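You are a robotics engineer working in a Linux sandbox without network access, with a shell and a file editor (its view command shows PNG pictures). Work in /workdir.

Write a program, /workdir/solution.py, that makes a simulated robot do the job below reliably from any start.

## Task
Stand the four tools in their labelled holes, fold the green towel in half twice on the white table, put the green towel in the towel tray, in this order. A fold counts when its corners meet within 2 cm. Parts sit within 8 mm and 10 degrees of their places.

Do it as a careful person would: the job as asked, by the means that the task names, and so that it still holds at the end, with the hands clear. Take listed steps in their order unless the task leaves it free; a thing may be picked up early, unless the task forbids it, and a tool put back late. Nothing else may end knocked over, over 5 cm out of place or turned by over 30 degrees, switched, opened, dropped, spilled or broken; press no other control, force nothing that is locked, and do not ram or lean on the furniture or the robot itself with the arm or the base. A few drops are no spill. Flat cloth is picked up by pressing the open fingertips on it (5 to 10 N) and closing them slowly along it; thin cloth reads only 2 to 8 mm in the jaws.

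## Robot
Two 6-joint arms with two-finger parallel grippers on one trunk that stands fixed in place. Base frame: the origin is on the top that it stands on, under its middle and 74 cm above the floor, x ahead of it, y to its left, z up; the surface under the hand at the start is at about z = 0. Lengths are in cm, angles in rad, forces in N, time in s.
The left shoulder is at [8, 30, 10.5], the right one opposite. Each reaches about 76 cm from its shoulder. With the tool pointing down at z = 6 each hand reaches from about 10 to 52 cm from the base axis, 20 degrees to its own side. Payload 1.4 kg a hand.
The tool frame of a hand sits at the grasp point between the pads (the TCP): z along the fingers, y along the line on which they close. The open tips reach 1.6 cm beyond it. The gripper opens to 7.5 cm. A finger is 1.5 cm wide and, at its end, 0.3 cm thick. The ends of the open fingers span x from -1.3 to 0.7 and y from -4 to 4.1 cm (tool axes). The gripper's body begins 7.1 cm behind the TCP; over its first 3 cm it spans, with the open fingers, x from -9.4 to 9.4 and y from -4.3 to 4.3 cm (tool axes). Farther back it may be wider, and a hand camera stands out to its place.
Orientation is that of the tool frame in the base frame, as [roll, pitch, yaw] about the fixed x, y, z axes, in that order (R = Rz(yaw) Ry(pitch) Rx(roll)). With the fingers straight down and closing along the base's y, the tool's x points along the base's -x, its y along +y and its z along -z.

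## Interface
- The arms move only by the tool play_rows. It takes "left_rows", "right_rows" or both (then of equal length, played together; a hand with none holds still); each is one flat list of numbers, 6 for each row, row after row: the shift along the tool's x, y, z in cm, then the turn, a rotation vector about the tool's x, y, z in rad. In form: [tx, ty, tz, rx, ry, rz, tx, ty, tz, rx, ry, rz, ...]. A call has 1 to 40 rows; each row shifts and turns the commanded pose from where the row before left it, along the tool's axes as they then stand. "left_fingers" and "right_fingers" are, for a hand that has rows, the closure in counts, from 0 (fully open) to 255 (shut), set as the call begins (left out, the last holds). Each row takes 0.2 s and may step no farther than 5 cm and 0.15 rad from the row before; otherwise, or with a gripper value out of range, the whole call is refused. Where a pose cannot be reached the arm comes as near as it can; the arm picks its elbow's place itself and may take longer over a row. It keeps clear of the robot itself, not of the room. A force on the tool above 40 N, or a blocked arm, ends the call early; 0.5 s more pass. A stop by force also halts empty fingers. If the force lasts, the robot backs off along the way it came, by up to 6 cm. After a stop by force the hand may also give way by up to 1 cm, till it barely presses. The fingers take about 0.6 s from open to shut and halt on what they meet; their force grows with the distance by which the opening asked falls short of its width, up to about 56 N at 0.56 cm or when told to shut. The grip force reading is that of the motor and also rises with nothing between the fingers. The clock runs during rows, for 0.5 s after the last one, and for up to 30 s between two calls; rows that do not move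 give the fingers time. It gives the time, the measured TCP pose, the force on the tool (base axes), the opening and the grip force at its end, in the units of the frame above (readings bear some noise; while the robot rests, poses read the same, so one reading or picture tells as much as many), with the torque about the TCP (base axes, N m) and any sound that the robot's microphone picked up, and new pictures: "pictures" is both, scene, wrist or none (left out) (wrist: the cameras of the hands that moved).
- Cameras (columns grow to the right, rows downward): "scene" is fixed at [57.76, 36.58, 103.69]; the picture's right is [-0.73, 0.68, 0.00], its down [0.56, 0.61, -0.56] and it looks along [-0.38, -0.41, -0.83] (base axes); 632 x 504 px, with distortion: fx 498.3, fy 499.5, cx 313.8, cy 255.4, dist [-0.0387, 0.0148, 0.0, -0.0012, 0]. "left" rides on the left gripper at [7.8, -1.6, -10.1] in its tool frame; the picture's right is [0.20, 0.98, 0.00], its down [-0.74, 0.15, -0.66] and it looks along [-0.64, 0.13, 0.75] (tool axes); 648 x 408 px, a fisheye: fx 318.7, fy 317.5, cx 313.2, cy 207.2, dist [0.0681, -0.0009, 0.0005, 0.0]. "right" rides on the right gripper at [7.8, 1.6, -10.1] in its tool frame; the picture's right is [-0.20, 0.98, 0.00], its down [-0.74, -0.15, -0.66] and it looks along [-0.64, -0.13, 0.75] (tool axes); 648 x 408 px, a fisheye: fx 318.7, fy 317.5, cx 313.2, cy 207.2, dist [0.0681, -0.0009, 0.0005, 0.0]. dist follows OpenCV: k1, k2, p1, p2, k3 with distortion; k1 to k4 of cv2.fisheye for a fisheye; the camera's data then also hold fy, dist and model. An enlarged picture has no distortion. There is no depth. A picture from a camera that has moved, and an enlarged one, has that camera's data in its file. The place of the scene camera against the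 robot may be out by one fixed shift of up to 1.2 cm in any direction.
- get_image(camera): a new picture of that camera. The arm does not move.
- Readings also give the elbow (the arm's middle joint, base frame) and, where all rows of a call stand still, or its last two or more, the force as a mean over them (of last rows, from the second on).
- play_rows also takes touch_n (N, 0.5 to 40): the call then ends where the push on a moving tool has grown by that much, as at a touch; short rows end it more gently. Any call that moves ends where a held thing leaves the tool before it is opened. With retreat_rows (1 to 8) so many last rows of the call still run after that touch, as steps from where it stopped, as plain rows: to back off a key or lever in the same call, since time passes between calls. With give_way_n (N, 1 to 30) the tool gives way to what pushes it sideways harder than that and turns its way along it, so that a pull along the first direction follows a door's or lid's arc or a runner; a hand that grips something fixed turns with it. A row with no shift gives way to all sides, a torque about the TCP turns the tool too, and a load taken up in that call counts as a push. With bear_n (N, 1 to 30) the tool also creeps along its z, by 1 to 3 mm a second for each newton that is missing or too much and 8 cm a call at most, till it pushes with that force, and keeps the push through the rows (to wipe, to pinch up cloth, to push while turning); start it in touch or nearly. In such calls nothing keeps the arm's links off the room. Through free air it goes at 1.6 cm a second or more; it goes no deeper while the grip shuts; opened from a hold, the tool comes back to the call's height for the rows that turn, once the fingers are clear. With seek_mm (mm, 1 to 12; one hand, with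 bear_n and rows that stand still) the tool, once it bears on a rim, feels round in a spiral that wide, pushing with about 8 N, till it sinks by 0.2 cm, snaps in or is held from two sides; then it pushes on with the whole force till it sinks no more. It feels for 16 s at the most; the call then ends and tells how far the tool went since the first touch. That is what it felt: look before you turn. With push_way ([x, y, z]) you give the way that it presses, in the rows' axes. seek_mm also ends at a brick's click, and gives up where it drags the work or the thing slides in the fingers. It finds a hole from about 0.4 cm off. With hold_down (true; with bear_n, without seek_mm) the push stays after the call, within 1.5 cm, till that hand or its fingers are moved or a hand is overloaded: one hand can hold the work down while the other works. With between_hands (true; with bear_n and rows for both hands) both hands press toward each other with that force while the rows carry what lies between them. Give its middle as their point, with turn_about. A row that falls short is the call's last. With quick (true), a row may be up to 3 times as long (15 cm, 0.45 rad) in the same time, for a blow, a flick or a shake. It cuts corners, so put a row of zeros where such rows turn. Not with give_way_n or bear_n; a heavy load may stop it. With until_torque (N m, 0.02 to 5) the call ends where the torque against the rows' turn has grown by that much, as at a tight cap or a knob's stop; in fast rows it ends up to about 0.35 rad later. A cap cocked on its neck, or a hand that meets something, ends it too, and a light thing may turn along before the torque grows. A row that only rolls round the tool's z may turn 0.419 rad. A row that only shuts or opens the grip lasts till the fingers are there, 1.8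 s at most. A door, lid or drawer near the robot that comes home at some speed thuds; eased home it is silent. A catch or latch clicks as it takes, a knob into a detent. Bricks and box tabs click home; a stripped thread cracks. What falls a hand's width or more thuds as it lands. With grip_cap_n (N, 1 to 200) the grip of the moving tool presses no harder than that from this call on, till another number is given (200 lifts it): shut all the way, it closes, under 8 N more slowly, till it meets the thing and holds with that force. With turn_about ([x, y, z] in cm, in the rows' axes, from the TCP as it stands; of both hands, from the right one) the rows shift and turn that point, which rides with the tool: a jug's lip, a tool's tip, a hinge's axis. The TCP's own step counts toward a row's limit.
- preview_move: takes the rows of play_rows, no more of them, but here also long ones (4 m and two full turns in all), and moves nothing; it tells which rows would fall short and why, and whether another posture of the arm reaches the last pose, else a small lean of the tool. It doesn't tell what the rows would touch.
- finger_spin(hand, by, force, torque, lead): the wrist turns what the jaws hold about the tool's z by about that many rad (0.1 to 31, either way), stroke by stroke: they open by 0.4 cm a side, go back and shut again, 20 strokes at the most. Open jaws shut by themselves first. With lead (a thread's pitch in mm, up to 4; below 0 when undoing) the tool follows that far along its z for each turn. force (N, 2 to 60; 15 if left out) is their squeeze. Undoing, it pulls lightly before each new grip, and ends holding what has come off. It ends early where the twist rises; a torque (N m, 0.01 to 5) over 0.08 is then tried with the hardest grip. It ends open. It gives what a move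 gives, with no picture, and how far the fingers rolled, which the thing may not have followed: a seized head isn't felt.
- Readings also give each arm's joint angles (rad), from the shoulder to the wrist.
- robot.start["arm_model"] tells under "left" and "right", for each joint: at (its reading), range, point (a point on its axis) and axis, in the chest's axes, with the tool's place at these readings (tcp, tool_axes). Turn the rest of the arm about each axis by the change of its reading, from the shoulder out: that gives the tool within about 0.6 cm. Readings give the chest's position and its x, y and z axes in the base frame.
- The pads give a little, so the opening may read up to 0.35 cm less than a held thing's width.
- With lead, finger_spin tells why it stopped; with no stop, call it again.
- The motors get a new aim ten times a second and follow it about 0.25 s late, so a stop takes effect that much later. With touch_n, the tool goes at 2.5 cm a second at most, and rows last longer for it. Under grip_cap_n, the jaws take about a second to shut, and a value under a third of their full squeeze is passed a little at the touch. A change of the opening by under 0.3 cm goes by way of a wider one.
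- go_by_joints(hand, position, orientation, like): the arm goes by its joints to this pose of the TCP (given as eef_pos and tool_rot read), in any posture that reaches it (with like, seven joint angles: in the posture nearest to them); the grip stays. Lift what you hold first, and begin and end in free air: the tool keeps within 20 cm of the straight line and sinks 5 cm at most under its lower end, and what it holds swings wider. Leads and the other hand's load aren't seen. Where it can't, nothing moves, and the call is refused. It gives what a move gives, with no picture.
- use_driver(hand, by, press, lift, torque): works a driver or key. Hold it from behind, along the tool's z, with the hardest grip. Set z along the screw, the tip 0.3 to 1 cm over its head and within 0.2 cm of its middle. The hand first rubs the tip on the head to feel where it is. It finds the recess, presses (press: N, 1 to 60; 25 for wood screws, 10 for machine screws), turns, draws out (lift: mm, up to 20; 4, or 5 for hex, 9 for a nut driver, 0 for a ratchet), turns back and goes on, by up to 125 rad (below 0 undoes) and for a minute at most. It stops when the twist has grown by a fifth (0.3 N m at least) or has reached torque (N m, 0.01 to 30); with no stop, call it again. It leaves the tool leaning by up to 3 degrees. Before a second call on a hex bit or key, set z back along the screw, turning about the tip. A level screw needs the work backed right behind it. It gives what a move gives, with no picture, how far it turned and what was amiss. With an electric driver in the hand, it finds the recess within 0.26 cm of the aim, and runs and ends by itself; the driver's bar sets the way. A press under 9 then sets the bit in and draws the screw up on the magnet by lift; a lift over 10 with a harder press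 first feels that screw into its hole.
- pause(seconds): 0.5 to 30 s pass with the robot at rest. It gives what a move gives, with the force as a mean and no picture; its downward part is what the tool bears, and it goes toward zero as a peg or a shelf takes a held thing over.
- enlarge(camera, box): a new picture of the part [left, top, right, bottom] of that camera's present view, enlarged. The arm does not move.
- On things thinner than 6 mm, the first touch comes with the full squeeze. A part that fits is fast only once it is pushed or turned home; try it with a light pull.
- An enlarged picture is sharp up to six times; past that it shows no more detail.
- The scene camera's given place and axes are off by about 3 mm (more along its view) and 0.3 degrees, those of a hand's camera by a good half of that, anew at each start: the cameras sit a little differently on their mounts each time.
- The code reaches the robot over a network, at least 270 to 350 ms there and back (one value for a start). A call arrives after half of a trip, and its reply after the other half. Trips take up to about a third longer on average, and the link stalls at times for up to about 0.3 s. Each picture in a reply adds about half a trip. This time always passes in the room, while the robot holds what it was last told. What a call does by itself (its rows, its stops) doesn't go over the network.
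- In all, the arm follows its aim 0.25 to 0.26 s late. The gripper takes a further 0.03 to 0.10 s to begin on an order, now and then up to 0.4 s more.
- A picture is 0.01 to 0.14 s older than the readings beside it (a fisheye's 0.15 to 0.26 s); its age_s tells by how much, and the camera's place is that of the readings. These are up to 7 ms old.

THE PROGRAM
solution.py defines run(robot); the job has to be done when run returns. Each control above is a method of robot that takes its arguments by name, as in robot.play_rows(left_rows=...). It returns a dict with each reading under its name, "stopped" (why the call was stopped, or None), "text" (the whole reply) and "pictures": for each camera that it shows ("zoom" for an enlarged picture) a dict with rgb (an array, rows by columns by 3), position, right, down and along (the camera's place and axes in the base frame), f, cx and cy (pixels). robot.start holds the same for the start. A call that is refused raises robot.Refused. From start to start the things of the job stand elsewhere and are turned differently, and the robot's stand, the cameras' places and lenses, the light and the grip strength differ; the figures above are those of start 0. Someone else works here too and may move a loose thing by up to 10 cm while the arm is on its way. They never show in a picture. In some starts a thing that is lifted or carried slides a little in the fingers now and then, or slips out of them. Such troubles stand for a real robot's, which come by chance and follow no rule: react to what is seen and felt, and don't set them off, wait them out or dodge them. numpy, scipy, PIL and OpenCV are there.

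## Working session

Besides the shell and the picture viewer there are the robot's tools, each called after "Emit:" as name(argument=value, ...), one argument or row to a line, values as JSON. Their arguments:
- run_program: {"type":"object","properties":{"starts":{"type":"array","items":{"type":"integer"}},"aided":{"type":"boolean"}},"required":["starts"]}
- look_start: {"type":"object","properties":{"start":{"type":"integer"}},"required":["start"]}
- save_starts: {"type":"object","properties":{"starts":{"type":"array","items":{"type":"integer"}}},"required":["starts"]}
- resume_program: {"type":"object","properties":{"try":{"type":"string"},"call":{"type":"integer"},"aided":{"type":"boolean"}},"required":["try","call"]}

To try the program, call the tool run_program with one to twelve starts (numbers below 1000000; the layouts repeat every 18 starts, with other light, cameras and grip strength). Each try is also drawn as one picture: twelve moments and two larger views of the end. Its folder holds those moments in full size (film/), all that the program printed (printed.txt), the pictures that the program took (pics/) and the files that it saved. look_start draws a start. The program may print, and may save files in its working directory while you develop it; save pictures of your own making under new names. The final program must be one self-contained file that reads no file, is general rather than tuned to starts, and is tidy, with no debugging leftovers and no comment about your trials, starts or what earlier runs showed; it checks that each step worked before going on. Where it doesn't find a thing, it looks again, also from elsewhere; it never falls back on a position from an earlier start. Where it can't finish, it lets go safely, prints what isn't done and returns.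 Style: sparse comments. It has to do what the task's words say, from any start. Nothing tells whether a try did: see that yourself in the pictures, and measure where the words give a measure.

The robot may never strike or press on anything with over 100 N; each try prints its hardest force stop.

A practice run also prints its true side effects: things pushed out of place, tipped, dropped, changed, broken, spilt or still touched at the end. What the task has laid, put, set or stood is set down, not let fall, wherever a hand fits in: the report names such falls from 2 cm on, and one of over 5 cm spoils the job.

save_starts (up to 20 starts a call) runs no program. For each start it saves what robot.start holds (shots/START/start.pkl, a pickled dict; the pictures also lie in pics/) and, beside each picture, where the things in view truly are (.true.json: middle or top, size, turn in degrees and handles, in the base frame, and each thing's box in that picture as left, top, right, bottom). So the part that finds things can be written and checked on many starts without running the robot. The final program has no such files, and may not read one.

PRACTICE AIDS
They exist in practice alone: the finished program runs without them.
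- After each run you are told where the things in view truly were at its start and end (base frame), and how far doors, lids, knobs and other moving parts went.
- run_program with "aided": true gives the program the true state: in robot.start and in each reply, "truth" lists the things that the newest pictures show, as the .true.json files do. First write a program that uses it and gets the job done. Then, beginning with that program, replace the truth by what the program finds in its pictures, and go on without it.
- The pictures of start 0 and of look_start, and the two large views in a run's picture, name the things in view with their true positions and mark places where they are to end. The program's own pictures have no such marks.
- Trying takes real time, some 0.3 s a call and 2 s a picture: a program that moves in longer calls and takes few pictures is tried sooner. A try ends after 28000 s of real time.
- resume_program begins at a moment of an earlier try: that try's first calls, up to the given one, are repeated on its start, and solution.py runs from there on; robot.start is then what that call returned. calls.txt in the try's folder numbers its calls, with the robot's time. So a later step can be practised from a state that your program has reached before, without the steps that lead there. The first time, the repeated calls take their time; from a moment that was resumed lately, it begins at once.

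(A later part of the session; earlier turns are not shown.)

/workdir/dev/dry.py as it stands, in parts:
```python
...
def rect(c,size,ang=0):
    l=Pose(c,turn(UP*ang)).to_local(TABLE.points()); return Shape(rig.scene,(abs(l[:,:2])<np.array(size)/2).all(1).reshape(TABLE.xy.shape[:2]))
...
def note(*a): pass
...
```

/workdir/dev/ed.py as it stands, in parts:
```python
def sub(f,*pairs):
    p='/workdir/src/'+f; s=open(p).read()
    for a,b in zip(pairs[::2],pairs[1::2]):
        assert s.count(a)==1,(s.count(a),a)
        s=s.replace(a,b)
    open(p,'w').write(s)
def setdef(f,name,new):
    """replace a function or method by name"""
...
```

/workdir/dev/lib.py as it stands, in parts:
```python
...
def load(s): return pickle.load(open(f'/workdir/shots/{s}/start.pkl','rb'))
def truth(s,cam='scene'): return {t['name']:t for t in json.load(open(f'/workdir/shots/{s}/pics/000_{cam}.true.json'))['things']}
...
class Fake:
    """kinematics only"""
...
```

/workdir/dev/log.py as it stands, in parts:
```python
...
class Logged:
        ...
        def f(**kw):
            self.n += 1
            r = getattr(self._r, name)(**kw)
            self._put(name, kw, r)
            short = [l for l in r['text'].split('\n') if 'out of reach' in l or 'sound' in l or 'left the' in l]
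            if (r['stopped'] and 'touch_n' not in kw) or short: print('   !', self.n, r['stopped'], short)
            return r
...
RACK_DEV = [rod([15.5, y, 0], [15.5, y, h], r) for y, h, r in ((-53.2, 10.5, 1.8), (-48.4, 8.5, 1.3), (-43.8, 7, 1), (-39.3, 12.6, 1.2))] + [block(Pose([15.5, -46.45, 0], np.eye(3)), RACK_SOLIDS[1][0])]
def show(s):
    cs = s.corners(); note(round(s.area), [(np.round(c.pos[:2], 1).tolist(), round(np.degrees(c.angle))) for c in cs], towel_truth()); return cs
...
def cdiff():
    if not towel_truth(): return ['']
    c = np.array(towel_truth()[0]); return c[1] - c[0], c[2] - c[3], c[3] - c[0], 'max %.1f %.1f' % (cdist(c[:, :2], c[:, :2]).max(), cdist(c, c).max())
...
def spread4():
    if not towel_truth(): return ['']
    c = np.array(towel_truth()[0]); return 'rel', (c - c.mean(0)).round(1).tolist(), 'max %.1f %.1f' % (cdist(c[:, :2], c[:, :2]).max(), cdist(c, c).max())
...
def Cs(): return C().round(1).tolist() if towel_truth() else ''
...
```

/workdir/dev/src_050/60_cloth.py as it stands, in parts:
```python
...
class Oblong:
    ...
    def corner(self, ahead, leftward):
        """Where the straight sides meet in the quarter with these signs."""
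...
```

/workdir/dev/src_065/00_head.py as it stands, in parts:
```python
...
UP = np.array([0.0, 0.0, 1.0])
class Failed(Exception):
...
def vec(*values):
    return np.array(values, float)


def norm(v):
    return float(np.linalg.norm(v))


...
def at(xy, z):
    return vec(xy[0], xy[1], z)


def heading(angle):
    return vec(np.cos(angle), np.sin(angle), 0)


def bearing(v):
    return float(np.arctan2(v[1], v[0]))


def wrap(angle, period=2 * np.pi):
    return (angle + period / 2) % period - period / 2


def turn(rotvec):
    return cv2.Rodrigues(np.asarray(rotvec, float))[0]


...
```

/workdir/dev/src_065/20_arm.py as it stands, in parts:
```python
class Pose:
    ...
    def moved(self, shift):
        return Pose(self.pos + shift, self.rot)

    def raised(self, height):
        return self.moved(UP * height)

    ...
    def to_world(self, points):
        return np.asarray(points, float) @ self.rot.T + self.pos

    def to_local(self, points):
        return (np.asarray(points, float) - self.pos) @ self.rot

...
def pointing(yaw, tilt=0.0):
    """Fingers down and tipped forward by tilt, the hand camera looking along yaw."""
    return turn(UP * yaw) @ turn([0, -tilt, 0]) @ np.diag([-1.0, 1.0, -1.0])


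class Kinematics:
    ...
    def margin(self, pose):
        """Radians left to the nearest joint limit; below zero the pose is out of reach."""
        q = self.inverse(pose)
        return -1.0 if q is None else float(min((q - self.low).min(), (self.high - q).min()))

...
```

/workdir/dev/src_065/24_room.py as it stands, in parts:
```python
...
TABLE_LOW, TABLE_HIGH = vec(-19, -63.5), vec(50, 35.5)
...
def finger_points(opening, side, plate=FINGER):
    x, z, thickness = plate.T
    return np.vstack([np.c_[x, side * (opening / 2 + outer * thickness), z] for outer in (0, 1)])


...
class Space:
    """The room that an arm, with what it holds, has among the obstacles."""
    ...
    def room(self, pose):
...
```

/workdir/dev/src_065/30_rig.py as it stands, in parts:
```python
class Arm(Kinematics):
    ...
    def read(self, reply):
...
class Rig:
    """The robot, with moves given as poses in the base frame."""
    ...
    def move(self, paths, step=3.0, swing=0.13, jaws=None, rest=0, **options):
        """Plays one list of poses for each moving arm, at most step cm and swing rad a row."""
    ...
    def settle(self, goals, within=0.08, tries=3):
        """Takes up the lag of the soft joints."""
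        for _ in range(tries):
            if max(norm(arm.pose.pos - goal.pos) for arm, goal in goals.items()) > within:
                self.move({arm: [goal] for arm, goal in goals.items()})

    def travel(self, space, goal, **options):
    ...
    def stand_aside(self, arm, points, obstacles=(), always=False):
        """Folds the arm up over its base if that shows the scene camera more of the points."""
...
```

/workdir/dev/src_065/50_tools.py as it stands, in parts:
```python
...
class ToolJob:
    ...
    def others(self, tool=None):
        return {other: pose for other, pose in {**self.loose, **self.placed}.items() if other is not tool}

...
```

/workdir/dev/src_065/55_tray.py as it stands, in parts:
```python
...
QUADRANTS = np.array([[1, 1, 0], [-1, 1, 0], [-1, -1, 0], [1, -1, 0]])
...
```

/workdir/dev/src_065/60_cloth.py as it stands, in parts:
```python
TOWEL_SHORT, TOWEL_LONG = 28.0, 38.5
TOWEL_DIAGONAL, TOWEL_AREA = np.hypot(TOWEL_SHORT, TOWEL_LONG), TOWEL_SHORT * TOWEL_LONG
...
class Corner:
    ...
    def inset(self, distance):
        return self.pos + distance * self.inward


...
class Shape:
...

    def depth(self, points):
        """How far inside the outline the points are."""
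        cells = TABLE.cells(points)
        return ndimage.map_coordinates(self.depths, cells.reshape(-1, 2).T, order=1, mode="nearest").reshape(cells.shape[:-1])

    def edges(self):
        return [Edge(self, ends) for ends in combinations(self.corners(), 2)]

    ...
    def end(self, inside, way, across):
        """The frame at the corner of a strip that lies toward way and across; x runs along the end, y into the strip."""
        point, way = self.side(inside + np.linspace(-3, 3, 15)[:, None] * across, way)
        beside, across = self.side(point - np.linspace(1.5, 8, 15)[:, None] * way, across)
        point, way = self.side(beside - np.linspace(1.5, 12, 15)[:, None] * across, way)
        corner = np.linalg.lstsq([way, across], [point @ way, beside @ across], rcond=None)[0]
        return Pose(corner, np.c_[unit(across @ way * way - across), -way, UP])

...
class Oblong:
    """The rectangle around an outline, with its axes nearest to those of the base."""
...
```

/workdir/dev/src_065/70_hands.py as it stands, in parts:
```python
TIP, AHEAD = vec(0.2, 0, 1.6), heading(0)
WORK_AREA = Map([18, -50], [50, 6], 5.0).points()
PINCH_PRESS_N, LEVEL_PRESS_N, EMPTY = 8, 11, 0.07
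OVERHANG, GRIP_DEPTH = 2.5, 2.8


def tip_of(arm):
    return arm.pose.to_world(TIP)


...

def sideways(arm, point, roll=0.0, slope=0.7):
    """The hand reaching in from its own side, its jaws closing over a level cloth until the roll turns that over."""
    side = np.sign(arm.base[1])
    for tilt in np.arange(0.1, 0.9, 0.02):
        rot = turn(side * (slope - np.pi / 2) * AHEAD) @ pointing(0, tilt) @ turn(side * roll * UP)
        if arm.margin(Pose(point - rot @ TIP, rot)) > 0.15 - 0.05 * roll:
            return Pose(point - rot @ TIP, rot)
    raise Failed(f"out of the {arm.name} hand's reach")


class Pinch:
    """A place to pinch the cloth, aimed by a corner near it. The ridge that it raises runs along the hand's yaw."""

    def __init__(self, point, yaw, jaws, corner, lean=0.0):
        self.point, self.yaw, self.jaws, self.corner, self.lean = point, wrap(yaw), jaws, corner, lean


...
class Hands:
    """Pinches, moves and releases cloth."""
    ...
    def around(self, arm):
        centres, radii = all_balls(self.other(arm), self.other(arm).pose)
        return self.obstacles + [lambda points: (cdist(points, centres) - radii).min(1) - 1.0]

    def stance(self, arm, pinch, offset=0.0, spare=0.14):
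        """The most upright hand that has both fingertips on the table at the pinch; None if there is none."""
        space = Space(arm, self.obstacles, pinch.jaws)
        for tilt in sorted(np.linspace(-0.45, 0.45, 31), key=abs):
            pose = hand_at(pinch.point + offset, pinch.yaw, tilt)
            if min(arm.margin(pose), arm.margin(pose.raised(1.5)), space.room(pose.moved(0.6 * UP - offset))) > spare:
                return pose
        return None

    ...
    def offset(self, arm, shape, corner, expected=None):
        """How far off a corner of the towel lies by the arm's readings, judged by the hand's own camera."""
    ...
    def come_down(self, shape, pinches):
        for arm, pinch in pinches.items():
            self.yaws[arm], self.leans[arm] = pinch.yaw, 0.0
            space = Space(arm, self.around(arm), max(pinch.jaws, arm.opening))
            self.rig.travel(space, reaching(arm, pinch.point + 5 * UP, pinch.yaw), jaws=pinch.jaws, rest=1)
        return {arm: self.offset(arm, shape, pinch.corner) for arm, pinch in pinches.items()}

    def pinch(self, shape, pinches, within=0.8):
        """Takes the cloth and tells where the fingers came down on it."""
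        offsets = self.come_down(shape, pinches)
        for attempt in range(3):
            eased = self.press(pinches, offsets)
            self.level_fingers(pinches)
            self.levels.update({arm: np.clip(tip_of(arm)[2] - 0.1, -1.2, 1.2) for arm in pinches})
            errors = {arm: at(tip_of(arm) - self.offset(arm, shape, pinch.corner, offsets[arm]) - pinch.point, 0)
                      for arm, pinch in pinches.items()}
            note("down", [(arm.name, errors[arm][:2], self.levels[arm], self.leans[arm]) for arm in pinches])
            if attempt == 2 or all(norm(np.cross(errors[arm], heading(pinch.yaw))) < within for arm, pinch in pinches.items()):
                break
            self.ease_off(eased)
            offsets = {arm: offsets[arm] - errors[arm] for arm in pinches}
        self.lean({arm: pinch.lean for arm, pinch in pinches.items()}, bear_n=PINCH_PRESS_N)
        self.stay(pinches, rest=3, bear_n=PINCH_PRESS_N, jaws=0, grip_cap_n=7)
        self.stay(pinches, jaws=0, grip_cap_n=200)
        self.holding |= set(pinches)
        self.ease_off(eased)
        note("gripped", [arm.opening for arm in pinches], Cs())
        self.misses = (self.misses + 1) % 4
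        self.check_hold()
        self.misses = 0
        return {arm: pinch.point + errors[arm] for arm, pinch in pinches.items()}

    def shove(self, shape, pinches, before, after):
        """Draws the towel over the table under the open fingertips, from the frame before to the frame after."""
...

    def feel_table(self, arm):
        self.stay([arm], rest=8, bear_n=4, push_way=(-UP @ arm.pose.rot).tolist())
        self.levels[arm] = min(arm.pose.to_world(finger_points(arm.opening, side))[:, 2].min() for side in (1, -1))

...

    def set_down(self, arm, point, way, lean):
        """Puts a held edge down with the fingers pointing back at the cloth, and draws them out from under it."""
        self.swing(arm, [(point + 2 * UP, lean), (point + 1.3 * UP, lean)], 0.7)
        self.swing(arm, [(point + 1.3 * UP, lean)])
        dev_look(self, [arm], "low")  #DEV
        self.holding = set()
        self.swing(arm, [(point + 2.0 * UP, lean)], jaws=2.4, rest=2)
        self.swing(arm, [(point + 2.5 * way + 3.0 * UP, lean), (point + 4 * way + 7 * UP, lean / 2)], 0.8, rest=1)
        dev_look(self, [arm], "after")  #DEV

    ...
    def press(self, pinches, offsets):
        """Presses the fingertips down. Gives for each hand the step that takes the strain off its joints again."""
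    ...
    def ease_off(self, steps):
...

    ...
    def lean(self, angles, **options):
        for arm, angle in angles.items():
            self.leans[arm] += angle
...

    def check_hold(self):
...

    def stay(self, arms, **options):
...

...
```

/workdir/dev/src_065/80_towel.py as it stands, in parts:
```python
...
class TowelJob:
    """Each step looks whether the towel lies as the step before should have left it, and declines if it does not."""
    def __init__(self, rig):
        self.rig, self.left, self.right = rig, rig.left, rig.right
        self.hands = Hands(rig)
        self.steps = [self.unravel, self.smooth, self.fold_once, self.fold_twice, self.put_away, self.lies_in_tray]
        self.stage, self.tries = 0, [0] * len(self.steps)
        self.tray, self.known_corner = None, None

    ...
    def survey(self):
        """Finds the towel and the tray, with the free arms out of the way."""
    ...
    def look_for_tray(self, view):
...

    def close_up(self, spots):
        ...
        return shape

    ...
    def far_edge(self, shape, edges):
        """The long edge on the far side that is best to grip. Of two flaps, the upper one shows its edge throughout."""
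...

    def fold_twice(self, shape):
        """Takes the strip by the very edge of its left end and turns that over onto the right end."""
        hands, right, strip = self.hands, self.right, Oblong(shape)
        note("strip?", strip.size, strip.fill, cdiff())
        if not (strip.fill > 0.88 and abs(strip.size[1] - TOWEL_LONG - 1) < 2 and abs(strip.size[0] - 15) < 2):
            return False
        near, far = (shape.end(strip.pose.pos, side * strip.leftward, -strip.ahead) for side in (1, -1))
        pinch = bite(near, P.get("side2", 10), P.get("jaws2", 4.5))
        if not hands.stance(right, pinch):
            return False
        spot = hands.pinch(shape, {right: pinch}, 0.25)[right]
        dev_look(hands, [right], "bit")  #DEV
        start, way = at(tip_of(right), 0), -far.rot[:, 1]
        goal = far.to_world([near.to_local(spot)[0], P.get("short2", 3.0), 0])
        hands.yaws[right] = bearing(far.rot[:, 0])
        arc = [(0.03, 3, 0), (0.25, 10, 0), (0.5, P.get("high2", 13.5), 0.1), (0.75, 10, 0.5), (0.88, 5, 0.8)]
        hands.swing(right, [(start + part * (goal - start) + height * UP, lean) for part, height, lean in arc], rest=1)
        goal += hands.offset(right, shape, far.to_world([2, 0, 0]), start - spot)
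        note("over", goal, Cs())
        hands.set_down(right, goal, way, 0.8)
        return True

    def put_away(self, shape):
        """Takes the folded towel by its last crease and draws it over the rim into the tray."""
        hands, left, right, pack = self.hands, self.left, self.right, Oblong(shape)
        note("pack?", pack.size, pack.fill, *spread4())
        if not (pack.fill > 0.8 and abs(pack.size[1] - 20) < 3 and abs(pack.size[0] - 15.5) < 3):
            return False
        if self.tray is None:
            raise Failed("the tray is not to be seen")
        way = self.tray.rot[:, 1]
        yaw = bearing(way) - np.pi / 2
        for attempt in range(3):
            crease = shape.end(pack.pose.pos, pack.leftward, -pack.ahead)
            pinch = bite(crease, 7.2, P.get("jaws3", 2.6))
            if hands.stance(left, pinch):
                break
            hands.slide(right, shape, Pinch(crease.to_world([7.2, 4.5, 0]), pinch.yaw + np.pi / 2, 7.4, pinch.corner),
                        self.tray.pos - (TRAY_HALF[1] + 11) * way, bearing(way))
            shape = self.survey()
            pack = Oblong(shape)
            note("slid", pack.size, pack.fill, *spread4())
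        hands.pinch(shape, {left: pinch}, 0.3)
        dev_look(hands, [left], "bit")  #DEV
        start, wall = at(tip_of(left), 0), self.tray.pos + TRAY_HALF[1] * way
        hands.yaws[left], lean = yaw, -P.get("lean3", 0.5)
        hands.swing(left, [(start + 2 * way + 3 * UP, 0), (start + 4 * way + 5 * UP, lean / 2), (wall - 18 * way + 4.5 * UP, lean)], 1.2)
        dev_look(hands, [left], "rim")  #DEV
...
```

```bash
cd /workdir && cat > src/75_clamps.py <<'E'
FRONT, OVERHANG, GRIP_DEPTH, LOW_PITCH = TABLE_HIGH[0], 2.5, 2.5, 0.45


class Clamps:
    """Both hands reach in from the sides and hold the corners of the towel's far end flat between their fingers."""

    def __init__(self, hands):
        self.hands, self.rig, self.arms = hands, hands.rig, hands.rig.arms
        self.offsets, self.grips, self.span = {}, {}, 0.0

    def pose(self, arm, point, pitch=LOW_PITCH, yaw=0.0):
        """The hand as flat as it can be. The pitch turns the held end up about the line between the hands."""
        space = Space(arm, self.hands.obstacles, arm.opening)
        for slope in np.arange(0.7, 1.5, 0.04):
            rot = turn(yaw * UP) @ turn([0, -pitch, 0]) @ turn(np.sign(arm.base[1]) * (slope - np.pi / 2) * AHEAD) @ pointing(0)
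            pose = Pose(point - rot @ TIP, rot)
            if arm.margin(pose) > 0.1 and space.room(pose.raised(1 - self.hands.levels[arm])) > 0:
                return pose
        raise Failed(f"out of the {arm.name} hand's reach")

    def go(self, points, pitch=LOW_PITCH, yaw=0.0, step=1.0):
        self.rig.move({arm: [self.pose(arm, point, pitch, yaw)] for arm, point in points.items()}, step=step)
        self.hands.check_hold()

    def feel(self, arm, way):
        self.hands.stay([arm], rest=8, bear_n=3.5, push_way=(way @ arm.pose.rot).tolist())

    def come_beside(self, arm, shape, corner):
        """Feels for the table's top and its edge, and gives the place for the fingertips at the corner."""
        above = self.pose(arm, corner.to_world([-0.5, OVERHANG + 3.5, 5.5]))
        self.rig.travel(Space(arm, self.hands.around(arm)), above, jaws=4.6)
        self.rig.go(arm, above.raised(-2.2))
        self.feel(arm, -UP)
        level = min(arm.pose.to_world(finger_points(arm.opening, side))[:, 2].min() for side in (1, -1))
        self.hands.levels[arm] = np.clip(level, -1.2, 1.2)
        self.offsets[arm] = self.hands.offset(arm, shape, corner.to_world([1, 3, 0]))
        beside = at([FRONT + 2.5, corner.to_world([-1.2, 1, 0])[1] + self.offsets[arm][1]], self.hands.levels[arm])
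        self.rig.go(arm, above.raised(0.5), self.pose(arm, beside + 4 * UP))
        self.go({arm: beside})
        self.feel(arm, -AHEAD)
        beside[0] = tip_of(arm)[0] + 0.3
        note("felt", arm.name, level, self.offsets[arm], beside)
        self.rig.settle({arm: self.pose(arm, beside)}, 0.15, 2)
        return beside - [0, np.sign(arm.base[1]) * (GRIP_DEPTH + 1.2), 0]

    def grip(self, shape, corners):
        spots = {arm: self.come_beside(arm, shape, corners[arm]) for arm in self.arms}
        self.go(spots)
        self.go(spots)
        dev_look(self.hands, corners, "around")  #DEV
        self.hands.stay(self.arms, jaws=0, grip_cap_n=7, rest=6)
        self.hands.stay(self.arms, jaws=0, grip_cap_n=200)
        self.hands.holding = set(self.arms)
        self.grips = {arm: at(corners[arm].to_local(tip_of(arm) - self.offsets[arm]), 0) for arm in self.arms}
        self.span = (tip_of(self.rig.left) - tip_of(self.rig.right))[1]
        note("gripped", [arm.opening for arm in corners], list(self.grips.values()), self.span, Cs())
        for arm in self.arms:
            self.grips[arm][1] = corners[arm].pos[0] - FRONT - 1.3
        dev_look(self.hands, corners, "clamped")  #DEV
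        self.hands.check_hold()

    def abreast(self, middle, yaw):
        return {arm: middle + np.sign(arm.base[1]) * self.span / 2 * heading(yaw + np.pi / 2) + self.hands.levels[arm] * UP
                for arm in self.arms}

    def middle(self):
        return np.mean([tip_of(arm) - self.hands.levels[arm] * UP for arm in self.arms], 0)

    def carry(self, *stations):
        """Each station gives the point between the hands, their pitch and their yaw."""
        stations = [np.hstack(station) for station in stations]
        steps = np.vstack([np.linspace(a, b, int(norm(b - a) / 2.5) + 2)[1:] for a, b in zip(stations, stations[1:])])
        reply = self.rig.move({arm: [self.pose(arm, self.abreast(step[:3], step[4])[arm], *step[3:]) for step in steps]
                               for arm in self.arms}, step=1.5, rest=2)
        self.hands.check_hold()
        if reply["stopped"]:
            raise Failed(reply["stopped"].split(";")[0])

    def draw_in(self, length):
        """Lets the cloth hang before the table and draws it in over the edge, until its free end lies on the table."""
        y = self.middle()[1]
        self.carry((self.middle(), LOW_PITCH, 0), ([FRONT + 4, y, length - 1.5], 1.3, 0))
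        dev_look(self.hands, [], "hanging")  #DEV
        self.carry((self.middle(), 1.3, 0), ([FRONT + 4, y, length - 11], 1.3, 0), ([FRONT - 10, y, 0.45 * length], 1.1, 0),
                   ([FRONT - 1.7 - 0.74 * length, y, 0.43 * length], LOW_PITCH, 0))
        dev_look(self.hands, [], "drawn in")  #DEV

    def over(self, corners, back, height):
        points = {arm: corners[arm].to_world(self.grips[arm] + [0, back, height + self.hands.levels[arm]]) + self.offsets[arm]
                  for arm in self.arms}
        excess = (points[self.rig.left] - points[self.rig.right])[1] - self.span
        return {arm: point - [0, np.sign(arm.base[1]) * excess / 2, 0] for arm, point in points.items()}

    def lay_on(self, shape, corners):
        """Brings the held corners forward onto these, correcting the aim by the hands' cameras on the way."""
        self.carry(*[(point, LOW_PITCH, 0) for point in (self.middle(), np.mean(list(self.over(corners, 9, 8).values()), 0))])
        self.go(self.over(corners, 5, 4), step=1.5)
        self.offsets = {arm: self.hands.offset(arm, shape, corners[arm].to_world([1, 1, 0]), self.offsets[arm]) for arm in self.arms}
        note("offsets", list(self.offsets.values()), Cs())
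        self.go(self.over(corners, 1, 2))
        self.shift_to(self.over(corners, 0, 1.4))
        dev_look(self.hands, self.arms, "low")  #DEV
        self.release()

    def shift_to(self, points):
        """The last small step. It leaves the hands' distance alone, which would only strain the taut cloth."""
        steps = {arm: point - tip_of(arm) for arm, point in points.items()}
        sideward = np.mean(list(steps.values()), 0)[1]
        self.rig.move({arm: [arm.pose.moved([step[0], sideward, step[2]])] for arm, step in steps.items()}, step=0.5)

    def release(self):
        self.hands.holding = set()
        self.hands.stay(self.arms, jaws=1.4, rest=1)
        dev_look(self.hands, self.arms, "opened")  #DEV
        self.rig.move({arm: [arm.pose.moved([0, np.sign(arm.base[1]) * aside, up]) for aside, up in ((1, 0.7), (3.5, 2), (4, 5))]
                       for arm in self.arms}, step=0.8)


E
python3 - <<'E'
exec(open('/workdir/dev/ed.py').read())
for n in ('sideways','bite','feel_table','clamp','wield','unclamp','slide','swing','set_down','spread'): setdef('70_hands.py',n,'')
sub('70_hands.py','OVERHANG, GRIP_DEPTH = 2.5, 2.8\n','',
'''    def __init__(self, point, yaw, jaws, corner, lean=0.0):
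        self.point, self.yaw, self.jaws, self.corner, self.lean = point, wrap(yaw), jaws, corner, lean
''','''    def __init__(self, point, yaw, jaws, corner, frames=()):
        self.point, self.yaw, self.jaws, self.corner, self.frames = point, wrap(yaw), jaws, corner, frames

    def path(self, pose):
        """Where a hand goes that draws the cloth along from the first of the frames through the others."""
        return [Pose(frame.to_world(self.frames[0].to_local(pose.pos)), frame.rot @ self.frames[0].rot.T @ pose.rot)
                for frame in self.frames[1:]]
''',
'''            if min(arm.margin(pose), arm.margin(pose.raised(1.5)), space.room(pose.moved(0.6 * UP - offset))) > spare:
''','''            if all(min(arm.margin(pose), arm.margin(pose.raised(1.5))) > spare < space.room(pose.moved(0.6 * UP - offset))
                   for pose in [pose] + pinch.path(pose)):
''',
'''        self.lean({arm: pinch.lean for arm, pinch in pinches.items()}, bear_n=PINCH_PRESS_N)
''','''        self.stay(pinches, rest=2, bear_n=PINCH_PRESS_N)
''')
setdef('70_hands.py','shove','''    def shove(self, shape, pinches):
        """Draws the towel over the table under the open fingertips."""
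        eased = self.press(pinches, self.come_down(shape, pinches))
        paths = {arm: pinch.path(arm.pose) for arm, pinch in pinches.items()}
        self.rig.move(paths, step=0.9, bear_n=5)
        self.rig.move({arm: path[-1:] for arm, path in paths.items()}, bear_n=5)
        note("shoved", [(tip_of(arm), arm.force, arm.margin(arm.pose)) for arm in pinches], Cs())
        self.ease_off(eased)
        self.rig.move({arm: [arm.eased(arm.pose.raised(5))] for arm in pinches})
''')
setdef('80_towel.py','fold_once','''    def end_corners(self, shape, inside, way=AHEAD):
        return {arm: shape.end(inside, way, np.sign(arm.base[1]) * np.cross(UP, way)) for arm in self.rig.arms}

    def take_end(self, shape, way, y, pads):
        """Shoves the towel until its end that lies toward way stands out over the table's edge at y, and grips it there.

        The pads tell each hand where to press: how far behind that end, how far to its left, and at which yaw."""
        for _ in range(4):
            corners = self.end_corners(shape, shape.middle, way)
            left, right = corners[self.left].pos, corners[self.right].pos
            start, goal = at((left + right) / 2, wrap(bearing(left - right) - np.pi / 2)), vec(FRONT + OVERHANG, y, 0)
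            note("end", left, right, Cs())
            if max(abs(left[0] - goal[0]), abs(right[0] - goal[0]), abs(start[1] - y) / 4) < 0.5:
                return self.clamps.grip(shape, corners)
            frames = [Pose(at(step, 0), turn(step[2] * UP)) for step in np.linspace(start, goal, int(abs(start[2]) / 0.13) + 2)]
            self.hands.shove(shape, {arm: Pinch(frames[0].to_world([-back, aside, 0]), start[2] + yaw, 7.4,
                                                shape.nearest_corner(frames[0].to_world([-back, aside, 0])), frames)
                                     for arm, (back, aside, yaw) in pads.items()})
            shape, way = self.survey(), AHEAD
        raise Failed("the towel did not come to lie at the table's edge")

    def fold_held(self, length):
        """Lays the lower half of the held cloth down and brings the upper half forward onto that."""
        self.clamps.draw_in(length)
        inside = vec(FRONT - 8, self.clamps.middle()[1], 0)
        shape = self.close_up(inside + QUADRANTS * [8, self.clamps.span / 2 + 3, 0])
        show(shape)  #DEV
        corners = self.end_corners(shape, inside)
        note("lower", [corner.pos for corner in corners.values()])
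        self.clamps.lay_on(shape, corners)

    def fold_once(self, shape):
        edge = shape.area > 0.55 * TOWEL_AREA and self.far_edge(shape, shape.edges())
        if not (edge and edge.clean):
            return False
        self.take_end(shape, -edge.inward, -17, {self.left: (9, 11, -0.8), self.right: (9, -11, 0)})
        self.fold_held(TOWEL_SHORT)
        return True
''')
setdef('80_towel.py','fold_twice','''    def fold_twice(self, shape):
        strip = Oblong(shape)
        note("strip?", strip.size, strip.fill, cdiff())
        if not (strip.fill > 0.88 and abs(strip.size[1] - TOWEL_LONG - 1) < 2 and abs(strip.size[0] - 15) < 2):
            return False
        self.take_end(shape, strip.leftward, -6, {self.left: (10, 0, -1.57), self.right: (31, 0, -0.92)})
        self.fold_held(TOWEL_LONG)
        return True
''')
setdef('80_towel.py','put_away','''    def put_away(self, shape):
        """Takes the folded towel by its open end, so that the corners stay together, and lays it into the tray."""
        clamps, pack = self.clamps, Oblong(shape)
        note("pack?", pack.size, pack.fill, *spread4())
        if not (pack.fill > 0.8 and abs(pack.size[0] - 20) < 3 and abs(pack.size[1] - 15.5) < 3):
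            return False
        if self.tray is None:
            raise Failed("the tray is not to be seen")
        self.take_end(shape, pack.ahead, -6, {self.right: (9, 0, 0)})
        start, yaw = clamps.middle(), bearing(self.tray.rot[:, 0])
        profile = [(-6, 23), (-6, 18), (-3, 11), (4, 5), (10.2, 2.3)]
        clamps.carry((start, LOW_PITCH, 0), (start + [-7, 0, 23], 0.8, 0))
        dev_look(self.hands, [], "hanging")  #DEV
        clamps.carry((clamps.middle(), 0.8, 0), *[(self.tray.to_world([x, 0, z]), LOW_PITCH, yaw) for x, z in profile])
        dev_look(self.hands, self.rig.arms, "in")  #DEV
        clamps.release()
        return True
''')
sub('80_towel.py','''        self.hands = Hands(rig)
''','''        self.hands = Hands(rig)
        self.clamps = Clamps(self.hands)
''')
sub('60_cloth.py','''    def depth(self, points):''','''    def nearest_corner(self, point):
        return min(self.corners(3.0), key=lambda corner: norm(corner.pos - point)).inset(1.5)

    def depth(self, points):''')
setdef('60_cloth.py','frames','')
E
cat > dev/dry2.py <<'E'
exec(open('/workdir/dev/dry.py').read().split('for s in map')[0])
dev_look=lambda *a: 0; show=lambda s:0
def setup(s):
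    global F,rig,J,H
    d=load(s); F=Fake(d); rig=Rig(F); J=TowelJob(rig); H=J.hands; H.fixtures=RACK_DEV
    t=truth(s)["tray"]; J.tray=Pose(at(t["top"],0),turn(UP*wrap(np.radians(t["yaw"]-90),np.pi))); J.look_for_tray(rig.scene)
    H.check_hold=lambda:0; H.offset=lambda a,s,c,e=np.zeros(3): e
    def feel(arm,way): rig.go(arm,arm.pose.moved(way*(1.4 if way[2] else tip_of(arm)[0]-51)))
    J.clamps.feel=feel
def attempt(name,f,shapes):
    aside=lambda:[rig.stand_aside(a,WORK_AREA,H.around(a),always=True) for a in rig.arms]
    J.survey=lambda:(aside(),shapes.pop(0))[1]; J.close_up=lambda s:shapes.pop(0)
    aside(); F.worst=9; F.rows=0
    try: r=f(shapes.pop(0)); aside()
    except Failed as e:
        import traceback; tb=traceback.extract_tb(e.__traceback__); r=(e,[t.name for t in tb][2:])
        t=e.__traceback__
        while t.tb_next: t=t.tb_next
        r=r+tuple(t.tb_frame.f_locals.get(k) for k in ('point','pitch','yaw')); H.holding=set()
    print(name,r,round(F.worst,2),F.rows,end=' | ')
for s in map(int,sys.argv[1:]):
    setup(s); print(s,end=' ')
    attempt('once',J.fold_once,[rect([36,-19,0],[19,39],0.05),rect([43,-17,0],[19,39]),rect([38,-17,0],[20,39])])
    attempt('twice',J.fold_twice,[rect([41,-17,0],[14.6,39.5],0.03),rect([32.7,-6,0],[39.5,14.6]),rect([35,-6,0],[26,14.6])])
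    attempt('put',J.put_away,[rect([38,-6,0],[20,15],0.05),rect([42.5,-6,0],[20,15])]); print()
E
ls shots; time python3 dev/dry2.py 3 4 9 13 15
```

```text
0
1
10
11
12
13
14
15
16
17
2
3
4
5
6
7
8
9
3 once True 0.06 453 | twice True 0.08 589 | put (Failed("out of the left hand's reach"), ['carry', 'pose'], array([23.46, 25.64, 22.94]), np.float64(0.45), np.float64(-0.12159265358979354)) -0.1 203 | 
4 once True 0.06 461 | twice True 0.08 587 | put True -0.1 374 | 
9 once True 0.06 482 | twice True 0.08 624 | put True -0.1 401 | 
13 once True 0.06 454 | twice True 0.08 587 | put (Failed("out of the left hand's reach"), ['carry', 'pose'], array([22.75, 26.34, 22.94]), np.float64(0.4733333333333334), np.float64(-0.03881981001714058)) -0.1 201 | 
15 once True 0.06 453 | twice True 0.08 588 | put (Failed("out of the left hand's reach"), ['carry', 'pose'], array([21.06, 25.15, 22.94]), np.float64(0.45), np.float64(-0.08726646259971638)) -0.1 203 | 
real	0m20.358s
user	0m22.401s
sys	0m0.188s
```

```bash
cd /workdir && python3 - <<'E'
exec(open('/tmp/scan.py').read().split('for yl,yr')[0])
def ok(arm,p,roll,yaw):
    for b in np.arange(.7,1.7,.04):
        q=pose(arm,p,roll,b,0,yaw)
        if arm.margin(q)>0.1 and Space(arm,[],0.3).room(q)>1: return '%.1f'%b
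    return ' - '
print([ (s,round(wrap(np.radians(truth(s)['tray']['yaw']-90),np.pi),2),truth(s)['tray']['top'][:2]) for s in range(18)])
for c,yaw in (((26.6,19.6),-0.09),((27.1,22.9),-0.04),((27.1,22.9),0.1)):
  fr=Pose(at(c,0),turn(UP*yaw))
  for z in (23,19,15,11):
    print(c,yaw,z,' | '.join('dx%d '%dx+' '.join(ok(L,fr.to_world([dx,4.3,z]),r,yaw) for r in (.3,.45,.7,1.0,1.3)) for dx in (-8,-6,-4,-2,0)))
E
```

```text
[(0, np.float64(0.1), [28.4, 19.9]), (1, np.float64(0.03), [28.8, 22.7]), (2, np.float64(-0.05), [31.0, 21.3]), (3, np.float64(-0.12), [28.2, 20.7]), (4, np.float64(-0.05), [30.0, 16.4]), (5, np.float64(0.12), [32.7, 21.3]), (6, np.float64(0.07), [32.5, 20.6]), (7, np.float64(0.12), [27.2, 21.5]), (8, np.float64(0.07), [33.0, 21.9]), (9, np.float64(-0.17), [33.7, 18.7]), (10, np.float64(-0.12), [31.5, 18.1]), (11, np.float64(0.1), [27.2, 22.0]), (12, np.float64(0.24), [29.1, 18.9]), (13, np.float64(-0.03), [27.1, 22.9]), (14, np.float64(0.31), [32.7, 19.7]), (15, np.float64(-0.09), [26.6, 19.6]), (16, np.float64(-0.19), [33.5, 18.3]), (17, np.float64(0.14), [27.1, 19.1])]
(26.6, 19.6) -0.09 23 dx-8  -   -  1.3 1.4  -  | dx-6  -   -  1.2 1.1  -  | dx-4  -   -  1.1 1.0 1.2 | dx-2  -  1.3 0.9 0.9 0.9 | dx0  -  1.1 0.9 0.8 0.8
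(26.6, 19.6) -0.09 19 dx-8  -  1.3 1.3 1.4  -  | dx-6  -  1.1 1.1 1.4  -  | dx-4 1.3 1.1 0.9 1.5  -  | dx-2 1.1 0.9 0.8 0.8 1.7 | dx0 1.1 0.9 0.7 0.7 0.7
(26.6, 19.6) -0.09 15 dx-8 1.3 1.3 1.5  -   -  | dx-6 1.1 1.2 1.4  -   -  | dx-4 0.9 1.0 1.3  -   -  | dx-2 0.8 0.7 0.7  -   -  | dx0 0.7 0.7 0.7 0.7 0.7
(26.6, 19.6) -0.09 11 dx-8 1.5 1.5  -   -   -  | dx-6 1.4 1.5  -   -   -  | dx-4 1.2 1.4  -   -   -  | dx-2 0.7 1.1 1.6  -  0.7 | dx0 0.7 0.7 0.7 0.7 0.7
(27.1, 22.9) -0.04 23 dx-8  -   -  1.4 1.5  -  | dx-6  -   -  1.3 1.3  -  | dx-4  -   -  1.2 1.1 1.4 | dx-2  -   -  1.1 1.0 1.0 | dx0  -  1.3 1.0 0.9 0.9
(27.1, 22.9) -0.04 19 dx-8  -  1.5 1.3 1.5  -  | dx-6  -  1.3 1.2 1.6  -  | dx-4  -  1.2 1.1 1.6  -  | dx-2 1.3 1.1 0.9 0.9  -  | dx0 1.2 1.0 0.9 0.8 0.9
(27.1, 22.9) -0.04 15 dx-8 1.4 1.5 1.6  -   -  | dx-6 1.1 1.3 1.6  -   -  | dx-4 1.0 0.9 1.5  -   -  | dx-2 0.9 0.9 0.8  -   -  | dx0 0.9 0.8 0.7 0.7 0.8
(27.1, 22.9) -0.04 11 dx-8  -   -   -   -   -  | dx-6 1.6  -   -   -   -  | dx-4 1.3 1.6  -   -   -  | dx-2 0.7 0.7 0.7  -  0.9 | dx0 0.7 0.7 0.7 0.7 0.7
(27.1, 22.9) 0.1 23 dx-8  -   -  1.3  -   -  | dx-6  -   -  1.2 1.2  -  | dx-4  -   -  1.1 1.1 1.3 | dx-2  -   -  1.0 0.9 0.9 | dx0  -  1.1 0.9 0.8 0.8
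(27.1, 22.9) 0.1 19 dx-8  -  1.3 1.4  -   -  | dx-6  -  1.2 1.2 1.4  -  | dx-4  -  1.1 1.0 1.5  -  | dx-2 1.2 0.9 0.8 1.5 1.7 | dx0 1.1 0.9 0.7 0.7 0.7
(27.1, 22.9) 0.1 15 dx-8 1.3 1.3 1.5  -   -  | dx-6 1.2 1.3 1.5  -   -  | dx-4 1.0 1.1 1.4  -   -  | dx-2 0.8 0.8 1.2  -   -  | dx0 0.7 0.7 0.7 1.6 0.7
(27.1, 22.9) 0.1 11 dx-8 1.5 1.5 1.6  -   -  | dx-6 1.4 1.5  -   -   -  | dx-4 1.3 1.4 1.7  -   -  | dx-2 1.0 1.3 1.6  -  1.7 | dx0 0.7 0.7 1.5  -  0.7
```

```bash
cd /workdir && python3 - <<'E'
exec(open('/workdir/dev/ed.py').read())
sub('80_towel.py','profile = [(-6, 23), (-6, 18), (-3, 11), (4, 5), (10.2, 2.3)]','profile = [([-2, -1.5, 22], 0.75), ([-6, -1.5, 19], 0.55), ([-4.5, -1.3, 15], 0.4), ([0, -1, 9], 0.45), ([10.2, 0, 2.3], 0.45)]',
'*[(self.tray.to_world([x, 0, z]), LOW_PITCH, yaw) for x, z in profile]','*[(self.tray.to_world(point), pitch, yaw) for point, pitch in profile]','start + [-7, 0, 23]','start + [-7, 0, 22]')
E
python3 dev/dry2.py 3 13 15; python3 build.py dev dev/e29.py; echo "stage=3,until=6" > dev/queue.txt
```

```text
3 once True 0.06 453 | twice True 0.08 589 | put True -0.1 375 | 
13 once True 0.06 454 | twice True 0.08 587 | put True -0.1 378 | 
15 once True 0.06 453 | twice True 0.08 588 | put True -0.1 373 | 
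```

Emit:
resume_program(
  try="057_start39",
  call=328,
  aided=true,
)

```text
start 39: the program ran to its end; ended at 964 s after 146 calls; force stops 0; side effects: none; picture: runs/066_start39/film.png
truly, at the start (base frame, cm): plate cleaner bottle middle [37.3, -34.4, 5.8], turned 69.0 degrees; bed glue tube middle [30.6, -31.3, 4.6], turned 106.0 degrees; nozzle needle tube middle [33.7, -40.3, 3.7], turned 119.0 degrees; nozzle brush middle [27.8, -55.7, 1.0], turned -99.0 degrees; green towel middle [26.6, -9.2, 1.6], its own corners [[21.3, -13.7, 0.1], [30.3, -19.5, 1.0], [28.5, 3.7, 0.1], [23.9, 1.1, 0.1]], 24% lying open; white table top [15.5, -14.0, 0.0], turned -90.0 degrees; tray top [28.2, 20.7, 0.4], turned 83.0 degrees; towel tray middle [28.2, 20.7, 1.3], turned 83.0 degrees; red motor plug middle [35.3, 43.8, 0.6], turned -180.0 degrees; blue motor plug middle [40.0, 48.8, 0.6], turned -180.0 degrees; green motor plug middle [25.9, 44.8, 0.6], turned -180.0 degrees; yellow motor plug middle [30.6, 49.8, 0.6], turned -180.0 degrees
truly, at the end (base frame, cm): plate cleaner bottle middle [15.6, -53.4, 6.2], turned 8.0 degrees; bed glue tube middle [15.5, -48.5, 5.0], turned 46.0 degrees; nozzle needle tube middle [15.5, -43.9, 4.1], turned 79.0 degrees; nozzle brush middle [15.5, -39.2, 6.9], turned -19.0 degrees; green towel middle [30.6, 19.2, 0.8], its own corners [[38.5, 11.8, 0.7], [38.4, 11.7, 0.6], [39.5, 10.6, 1.6], [39.6, 11.2, 0.5]], 27% lying open; white table top [15.5, -14.0, 0.0], turned -90.0 degrees; tray top [28.2, 20.7, 0.4], turned 83.0 degrees; towel tray middle [28.2, 20.7, 1.3], turned 83.0 degrees; green motor plug middle [25.9, 44.8, 0.6], turned -180.0 degrees; red motor plug middle [35.3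, 43.8, 0.6], turned -180.0 degrees; yellow motor plug middle [30.6, 49.8, 0.6], turned -180.0 degrees; blue motor plug middle [40.0, 48.8, 0.6], turned -180.0 degrees; wiring chart middle [-3.4, 66.0, 13.3], turned 90.0 degrees
max 1.6 1.8
```

```bash
cd /workdir && tail -n +5 runs/066_start39/notes.txt | grep -v match | cut -c1-250
```

```text
[6 677s] end [32.8   1.05  0.  ] [47.46  1.71  0.  ] [[49.2, -37.8, 0.1], [49.3, -37.7, 1.3], [47.3, 1.5, 0.8], [47.4, 1.9, 0.1]]
[16 714s] shoved [(([41.93, -5.83,  0.55]), ([ 1.8, -3.8,  7.8]), 0.284), (([21.8 , -5.69,  0.48]), ([-2.1, -3.1,  7.8]), 0.328)] [[13.1, -13.4, 0.1], [13.0, -13.3, 1.2], [51.4, -14.1, 0.7], [51.8, -14.1, 0.0]]
[22 727s] end [52.28  1.68  0.  ] [ 52.37 -13.08   0.  ] [[13.3, -13.3, 0.1], [13.3, -13.2, 1.3], [52.1, -12.9, -0.1], [52.3, -12.9, -0.7]]
[29 745s] felt left 0.349 [-0.2 -0.4  0. ] [51.13  2.48  0.35]
[38 762s] felt right 0.443 [-0.8  0.4  0. ] [ 51.08 -13.89   0.44]
[45 766s] around [[51.3, -1.3, 0.4], [51.0, -10.1, 0.2]] [[13.3, -13.3, 0.1], [13.3, -13.2, 1.3], [52.1, -12.9, 0.1], [52.0, -12.5, -1.0]]
[47 774s] gripped [0.29, 0.28] [([2.87, 0.64, 0.  ]), ([2.94, 0.31, 0.  ])] 8.147 [[13.9, -13.3, 0.1], [13.9, -13.2, 1.2], [52.7, -11.5, 2.7], [51.3, -10.5, 0.8]]
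[50 774s] clamped [[51.5, -1.6, 0.6], [51.2, -9.7, 0.8]] [[13.9, -13.3, 0.1], [13.9, -13.2, 1.2], [52.7, -11.5, 2.7], [51.3, -10.5, 0.8]]
[52 783s] hanging [] [[50.1, -16.0, 0.1], [49.2, -16.0, 0.2], [53.6, -11.2, 38.5], [54.0, -10.3, 36.2]]
[55 794s] drawn in [] [[43.7, -15.2, 1.0], [43.9, -15.4, 0.1], [21.8, -11.8, 18.7], [20.4, -10.8, 16.7]]
[56 794s] 313 [([19.5, -12.7], 81), ([43.6, -15.4], 91), ([44.1, -1.0], 95), ([26.9, -0.2], 120)] ([[43.7, -15.2, 1.0], [43.9, -15.4, 0.1], [21.8, -11.8, 18.7], [20.4, -10.8, 16.7]], 0.34, 18.7)
[56 794s] lower [([44.41, -0.66,  0.  ]), ([ 43.82, -15.64,   0.  ])]
[60 801s] offsets [([ 1.5, -0.4,  0. ]), ([0.8, 0. , 0. ])] [[43.8, -15.1, 1.0], [43.9, -15.4, 0.1], [38.5, -13.7, 6.5], [37.1, -12.8, 4.6]]
[65 806s] low [[44.8, -4.2, 1.7], [43.6, -12.5, 1.9]] [[43.9, -15.0, 1.2], [43.9, -15.4, 0.1], [45.0, -14.2, 3.9], [43.6, -13.3, 2.0]]
[69 809s] opened [[45.0, -3.8, 1.6], [43.8, -12.7, 1.9]] [[43.9, -15.2, 0.7], [43.9, -15.4, 0.1], [44.2, -14.8, 4.0], [43.9, -13.8, 1.6]]
[74 823s] pack? [20.09 15.52  0.  ] 0.979 rel [[-0.5, 0.2, 0.0], [-0.5, -0.0, -0.6], [0.8, -0.6, 1.2], [0.1, 0.5, -0.6]] max 1.5 2.3
[74 823s] end [45.8 -0.6  0. ] [ 44.76 -16.18   0.  ] [[43.9, -15.2, 0.7], [43.9, -15.4, 0.1], [45.2, -16.0, 1.9], [44.5, -14.9, 0.1]]
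[83 842s] shoved [(([43.19, -5.44,  0.32]), ([-6.3, -3.1,  4.1]), 0.155)] [[49.7, -13.2, 0.7], [49.7, -13.5, 0.1], [51.0, -14.1, 1.7], [50.1, -12.7, 0.1]]
[88 850s] end [53.5   1.06  0.  ] [ 51.63 -14.36   0.  ] [[50.5, -13.5, 0.3], [50.5, -13.7, 0.1], [51.9, -14.5, 1.0], [51.1, -13.1, -0.4]]
[97 869s] shoved [(([43.52, -5.17,  0.37]), ([1.6, 0.1, 7.2]), 0.152)] [[51.1, -13.1, 0.3], [51.1, -13.3, 0.1], [52.5, -13.9, 1.0], [51.6, -12.7, -0.4]]
[102 877s] end [52.61  1.69  0.  ] [ 52.24 -13.96   0.  ] [[51.0, -13.1, 0.3], [51.1, -13.3, 0.1], [52.5, -13.9, 1.0], [51.6, -12.6, -0.4]]
[109 895s] felt left 0.351 [ 0.8 -0.6  0. ] [51.13  2.31  0.35]
[118 912s] felt right 0.447 [2.3 1.  0. ] [ 51.01 -14.12   0.45]
[125 916s] around [[51.2, -1.4, 0.3], [51.1, -10.4, 0.5]] [[51.0, -13.1, 0.3], [51.1, -13.3, 0.1], [52.5, -13.9, 1.0], [51.6, -12.6, -0.4]]
[127 924s] gripped [0.32, 0.5] [([3.61, 2.1 , 0.  ]), ([3.08, 3.66, 0.  ])] 7.258 [[50.7, -11.8, 2.3], [50.6, -11.8, 2.1], [52.1, -12.2, 4.0], [51.0, -11.0, 1.8]]
[130 924s] clamped [[51.2, -2.5, 1.6], [51.0, -9.7, 1.3]] [[50.7, -11.8, 2.3], [50.6, -11.8, 2.1], [52.1, -12.2, 4.0], [51.0, -11.0, 1.8]]
[132 931s] hanging [] [[43.6, -11.5, 22.9], [43.6, -11.5, 22.7], [44.3, -12.0, 25.0], [44.1, -10.9, 22.5]]
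[137 944s] in [[39.0, 22.6, 3.1], [37.9, 15.5, 3.4]] [[37.5, 13.1, 4.0], [37.3, 13.2, 3.8], [38.6, 12.5, 5.7], [37.8, 13.8, 3.4]]
[141 948s] opened [[39.2, 22.7, 3.1], [37.9, 15.4, 3.2]] [[37.2, 12.8, 3.7], [37.2, 12.8, 3.3], [37.9, 12.6, 5.7], [37.9, 13.2, 3.1]]
[146 961s] tray? [12.05  7.99  0.  ] [20.09 15.54  0.  ] 0.979 rel [[-0.5, 0.5, -0.2], [-0.6, 0.4, -0.2], [0.5, -0.7, 0.8], [0.6, -0.1, -0.4]] max 1.6 1.8
END rel [[-0.5, 0.5, -0.2], [-0.6, 0.4, -0.2], [0.5, -0.7, 0.8], [0.6, -0.1, -0.4]] max 1.6 1.8 real time 523 cpu 16
```

```bash
cd /workdir && python3 dev/lm.py 4 325 full 066_39 43 44 48 49 55 59 60 64 65 74 123 124 129 132 137 146
```

```text
(no output)
```

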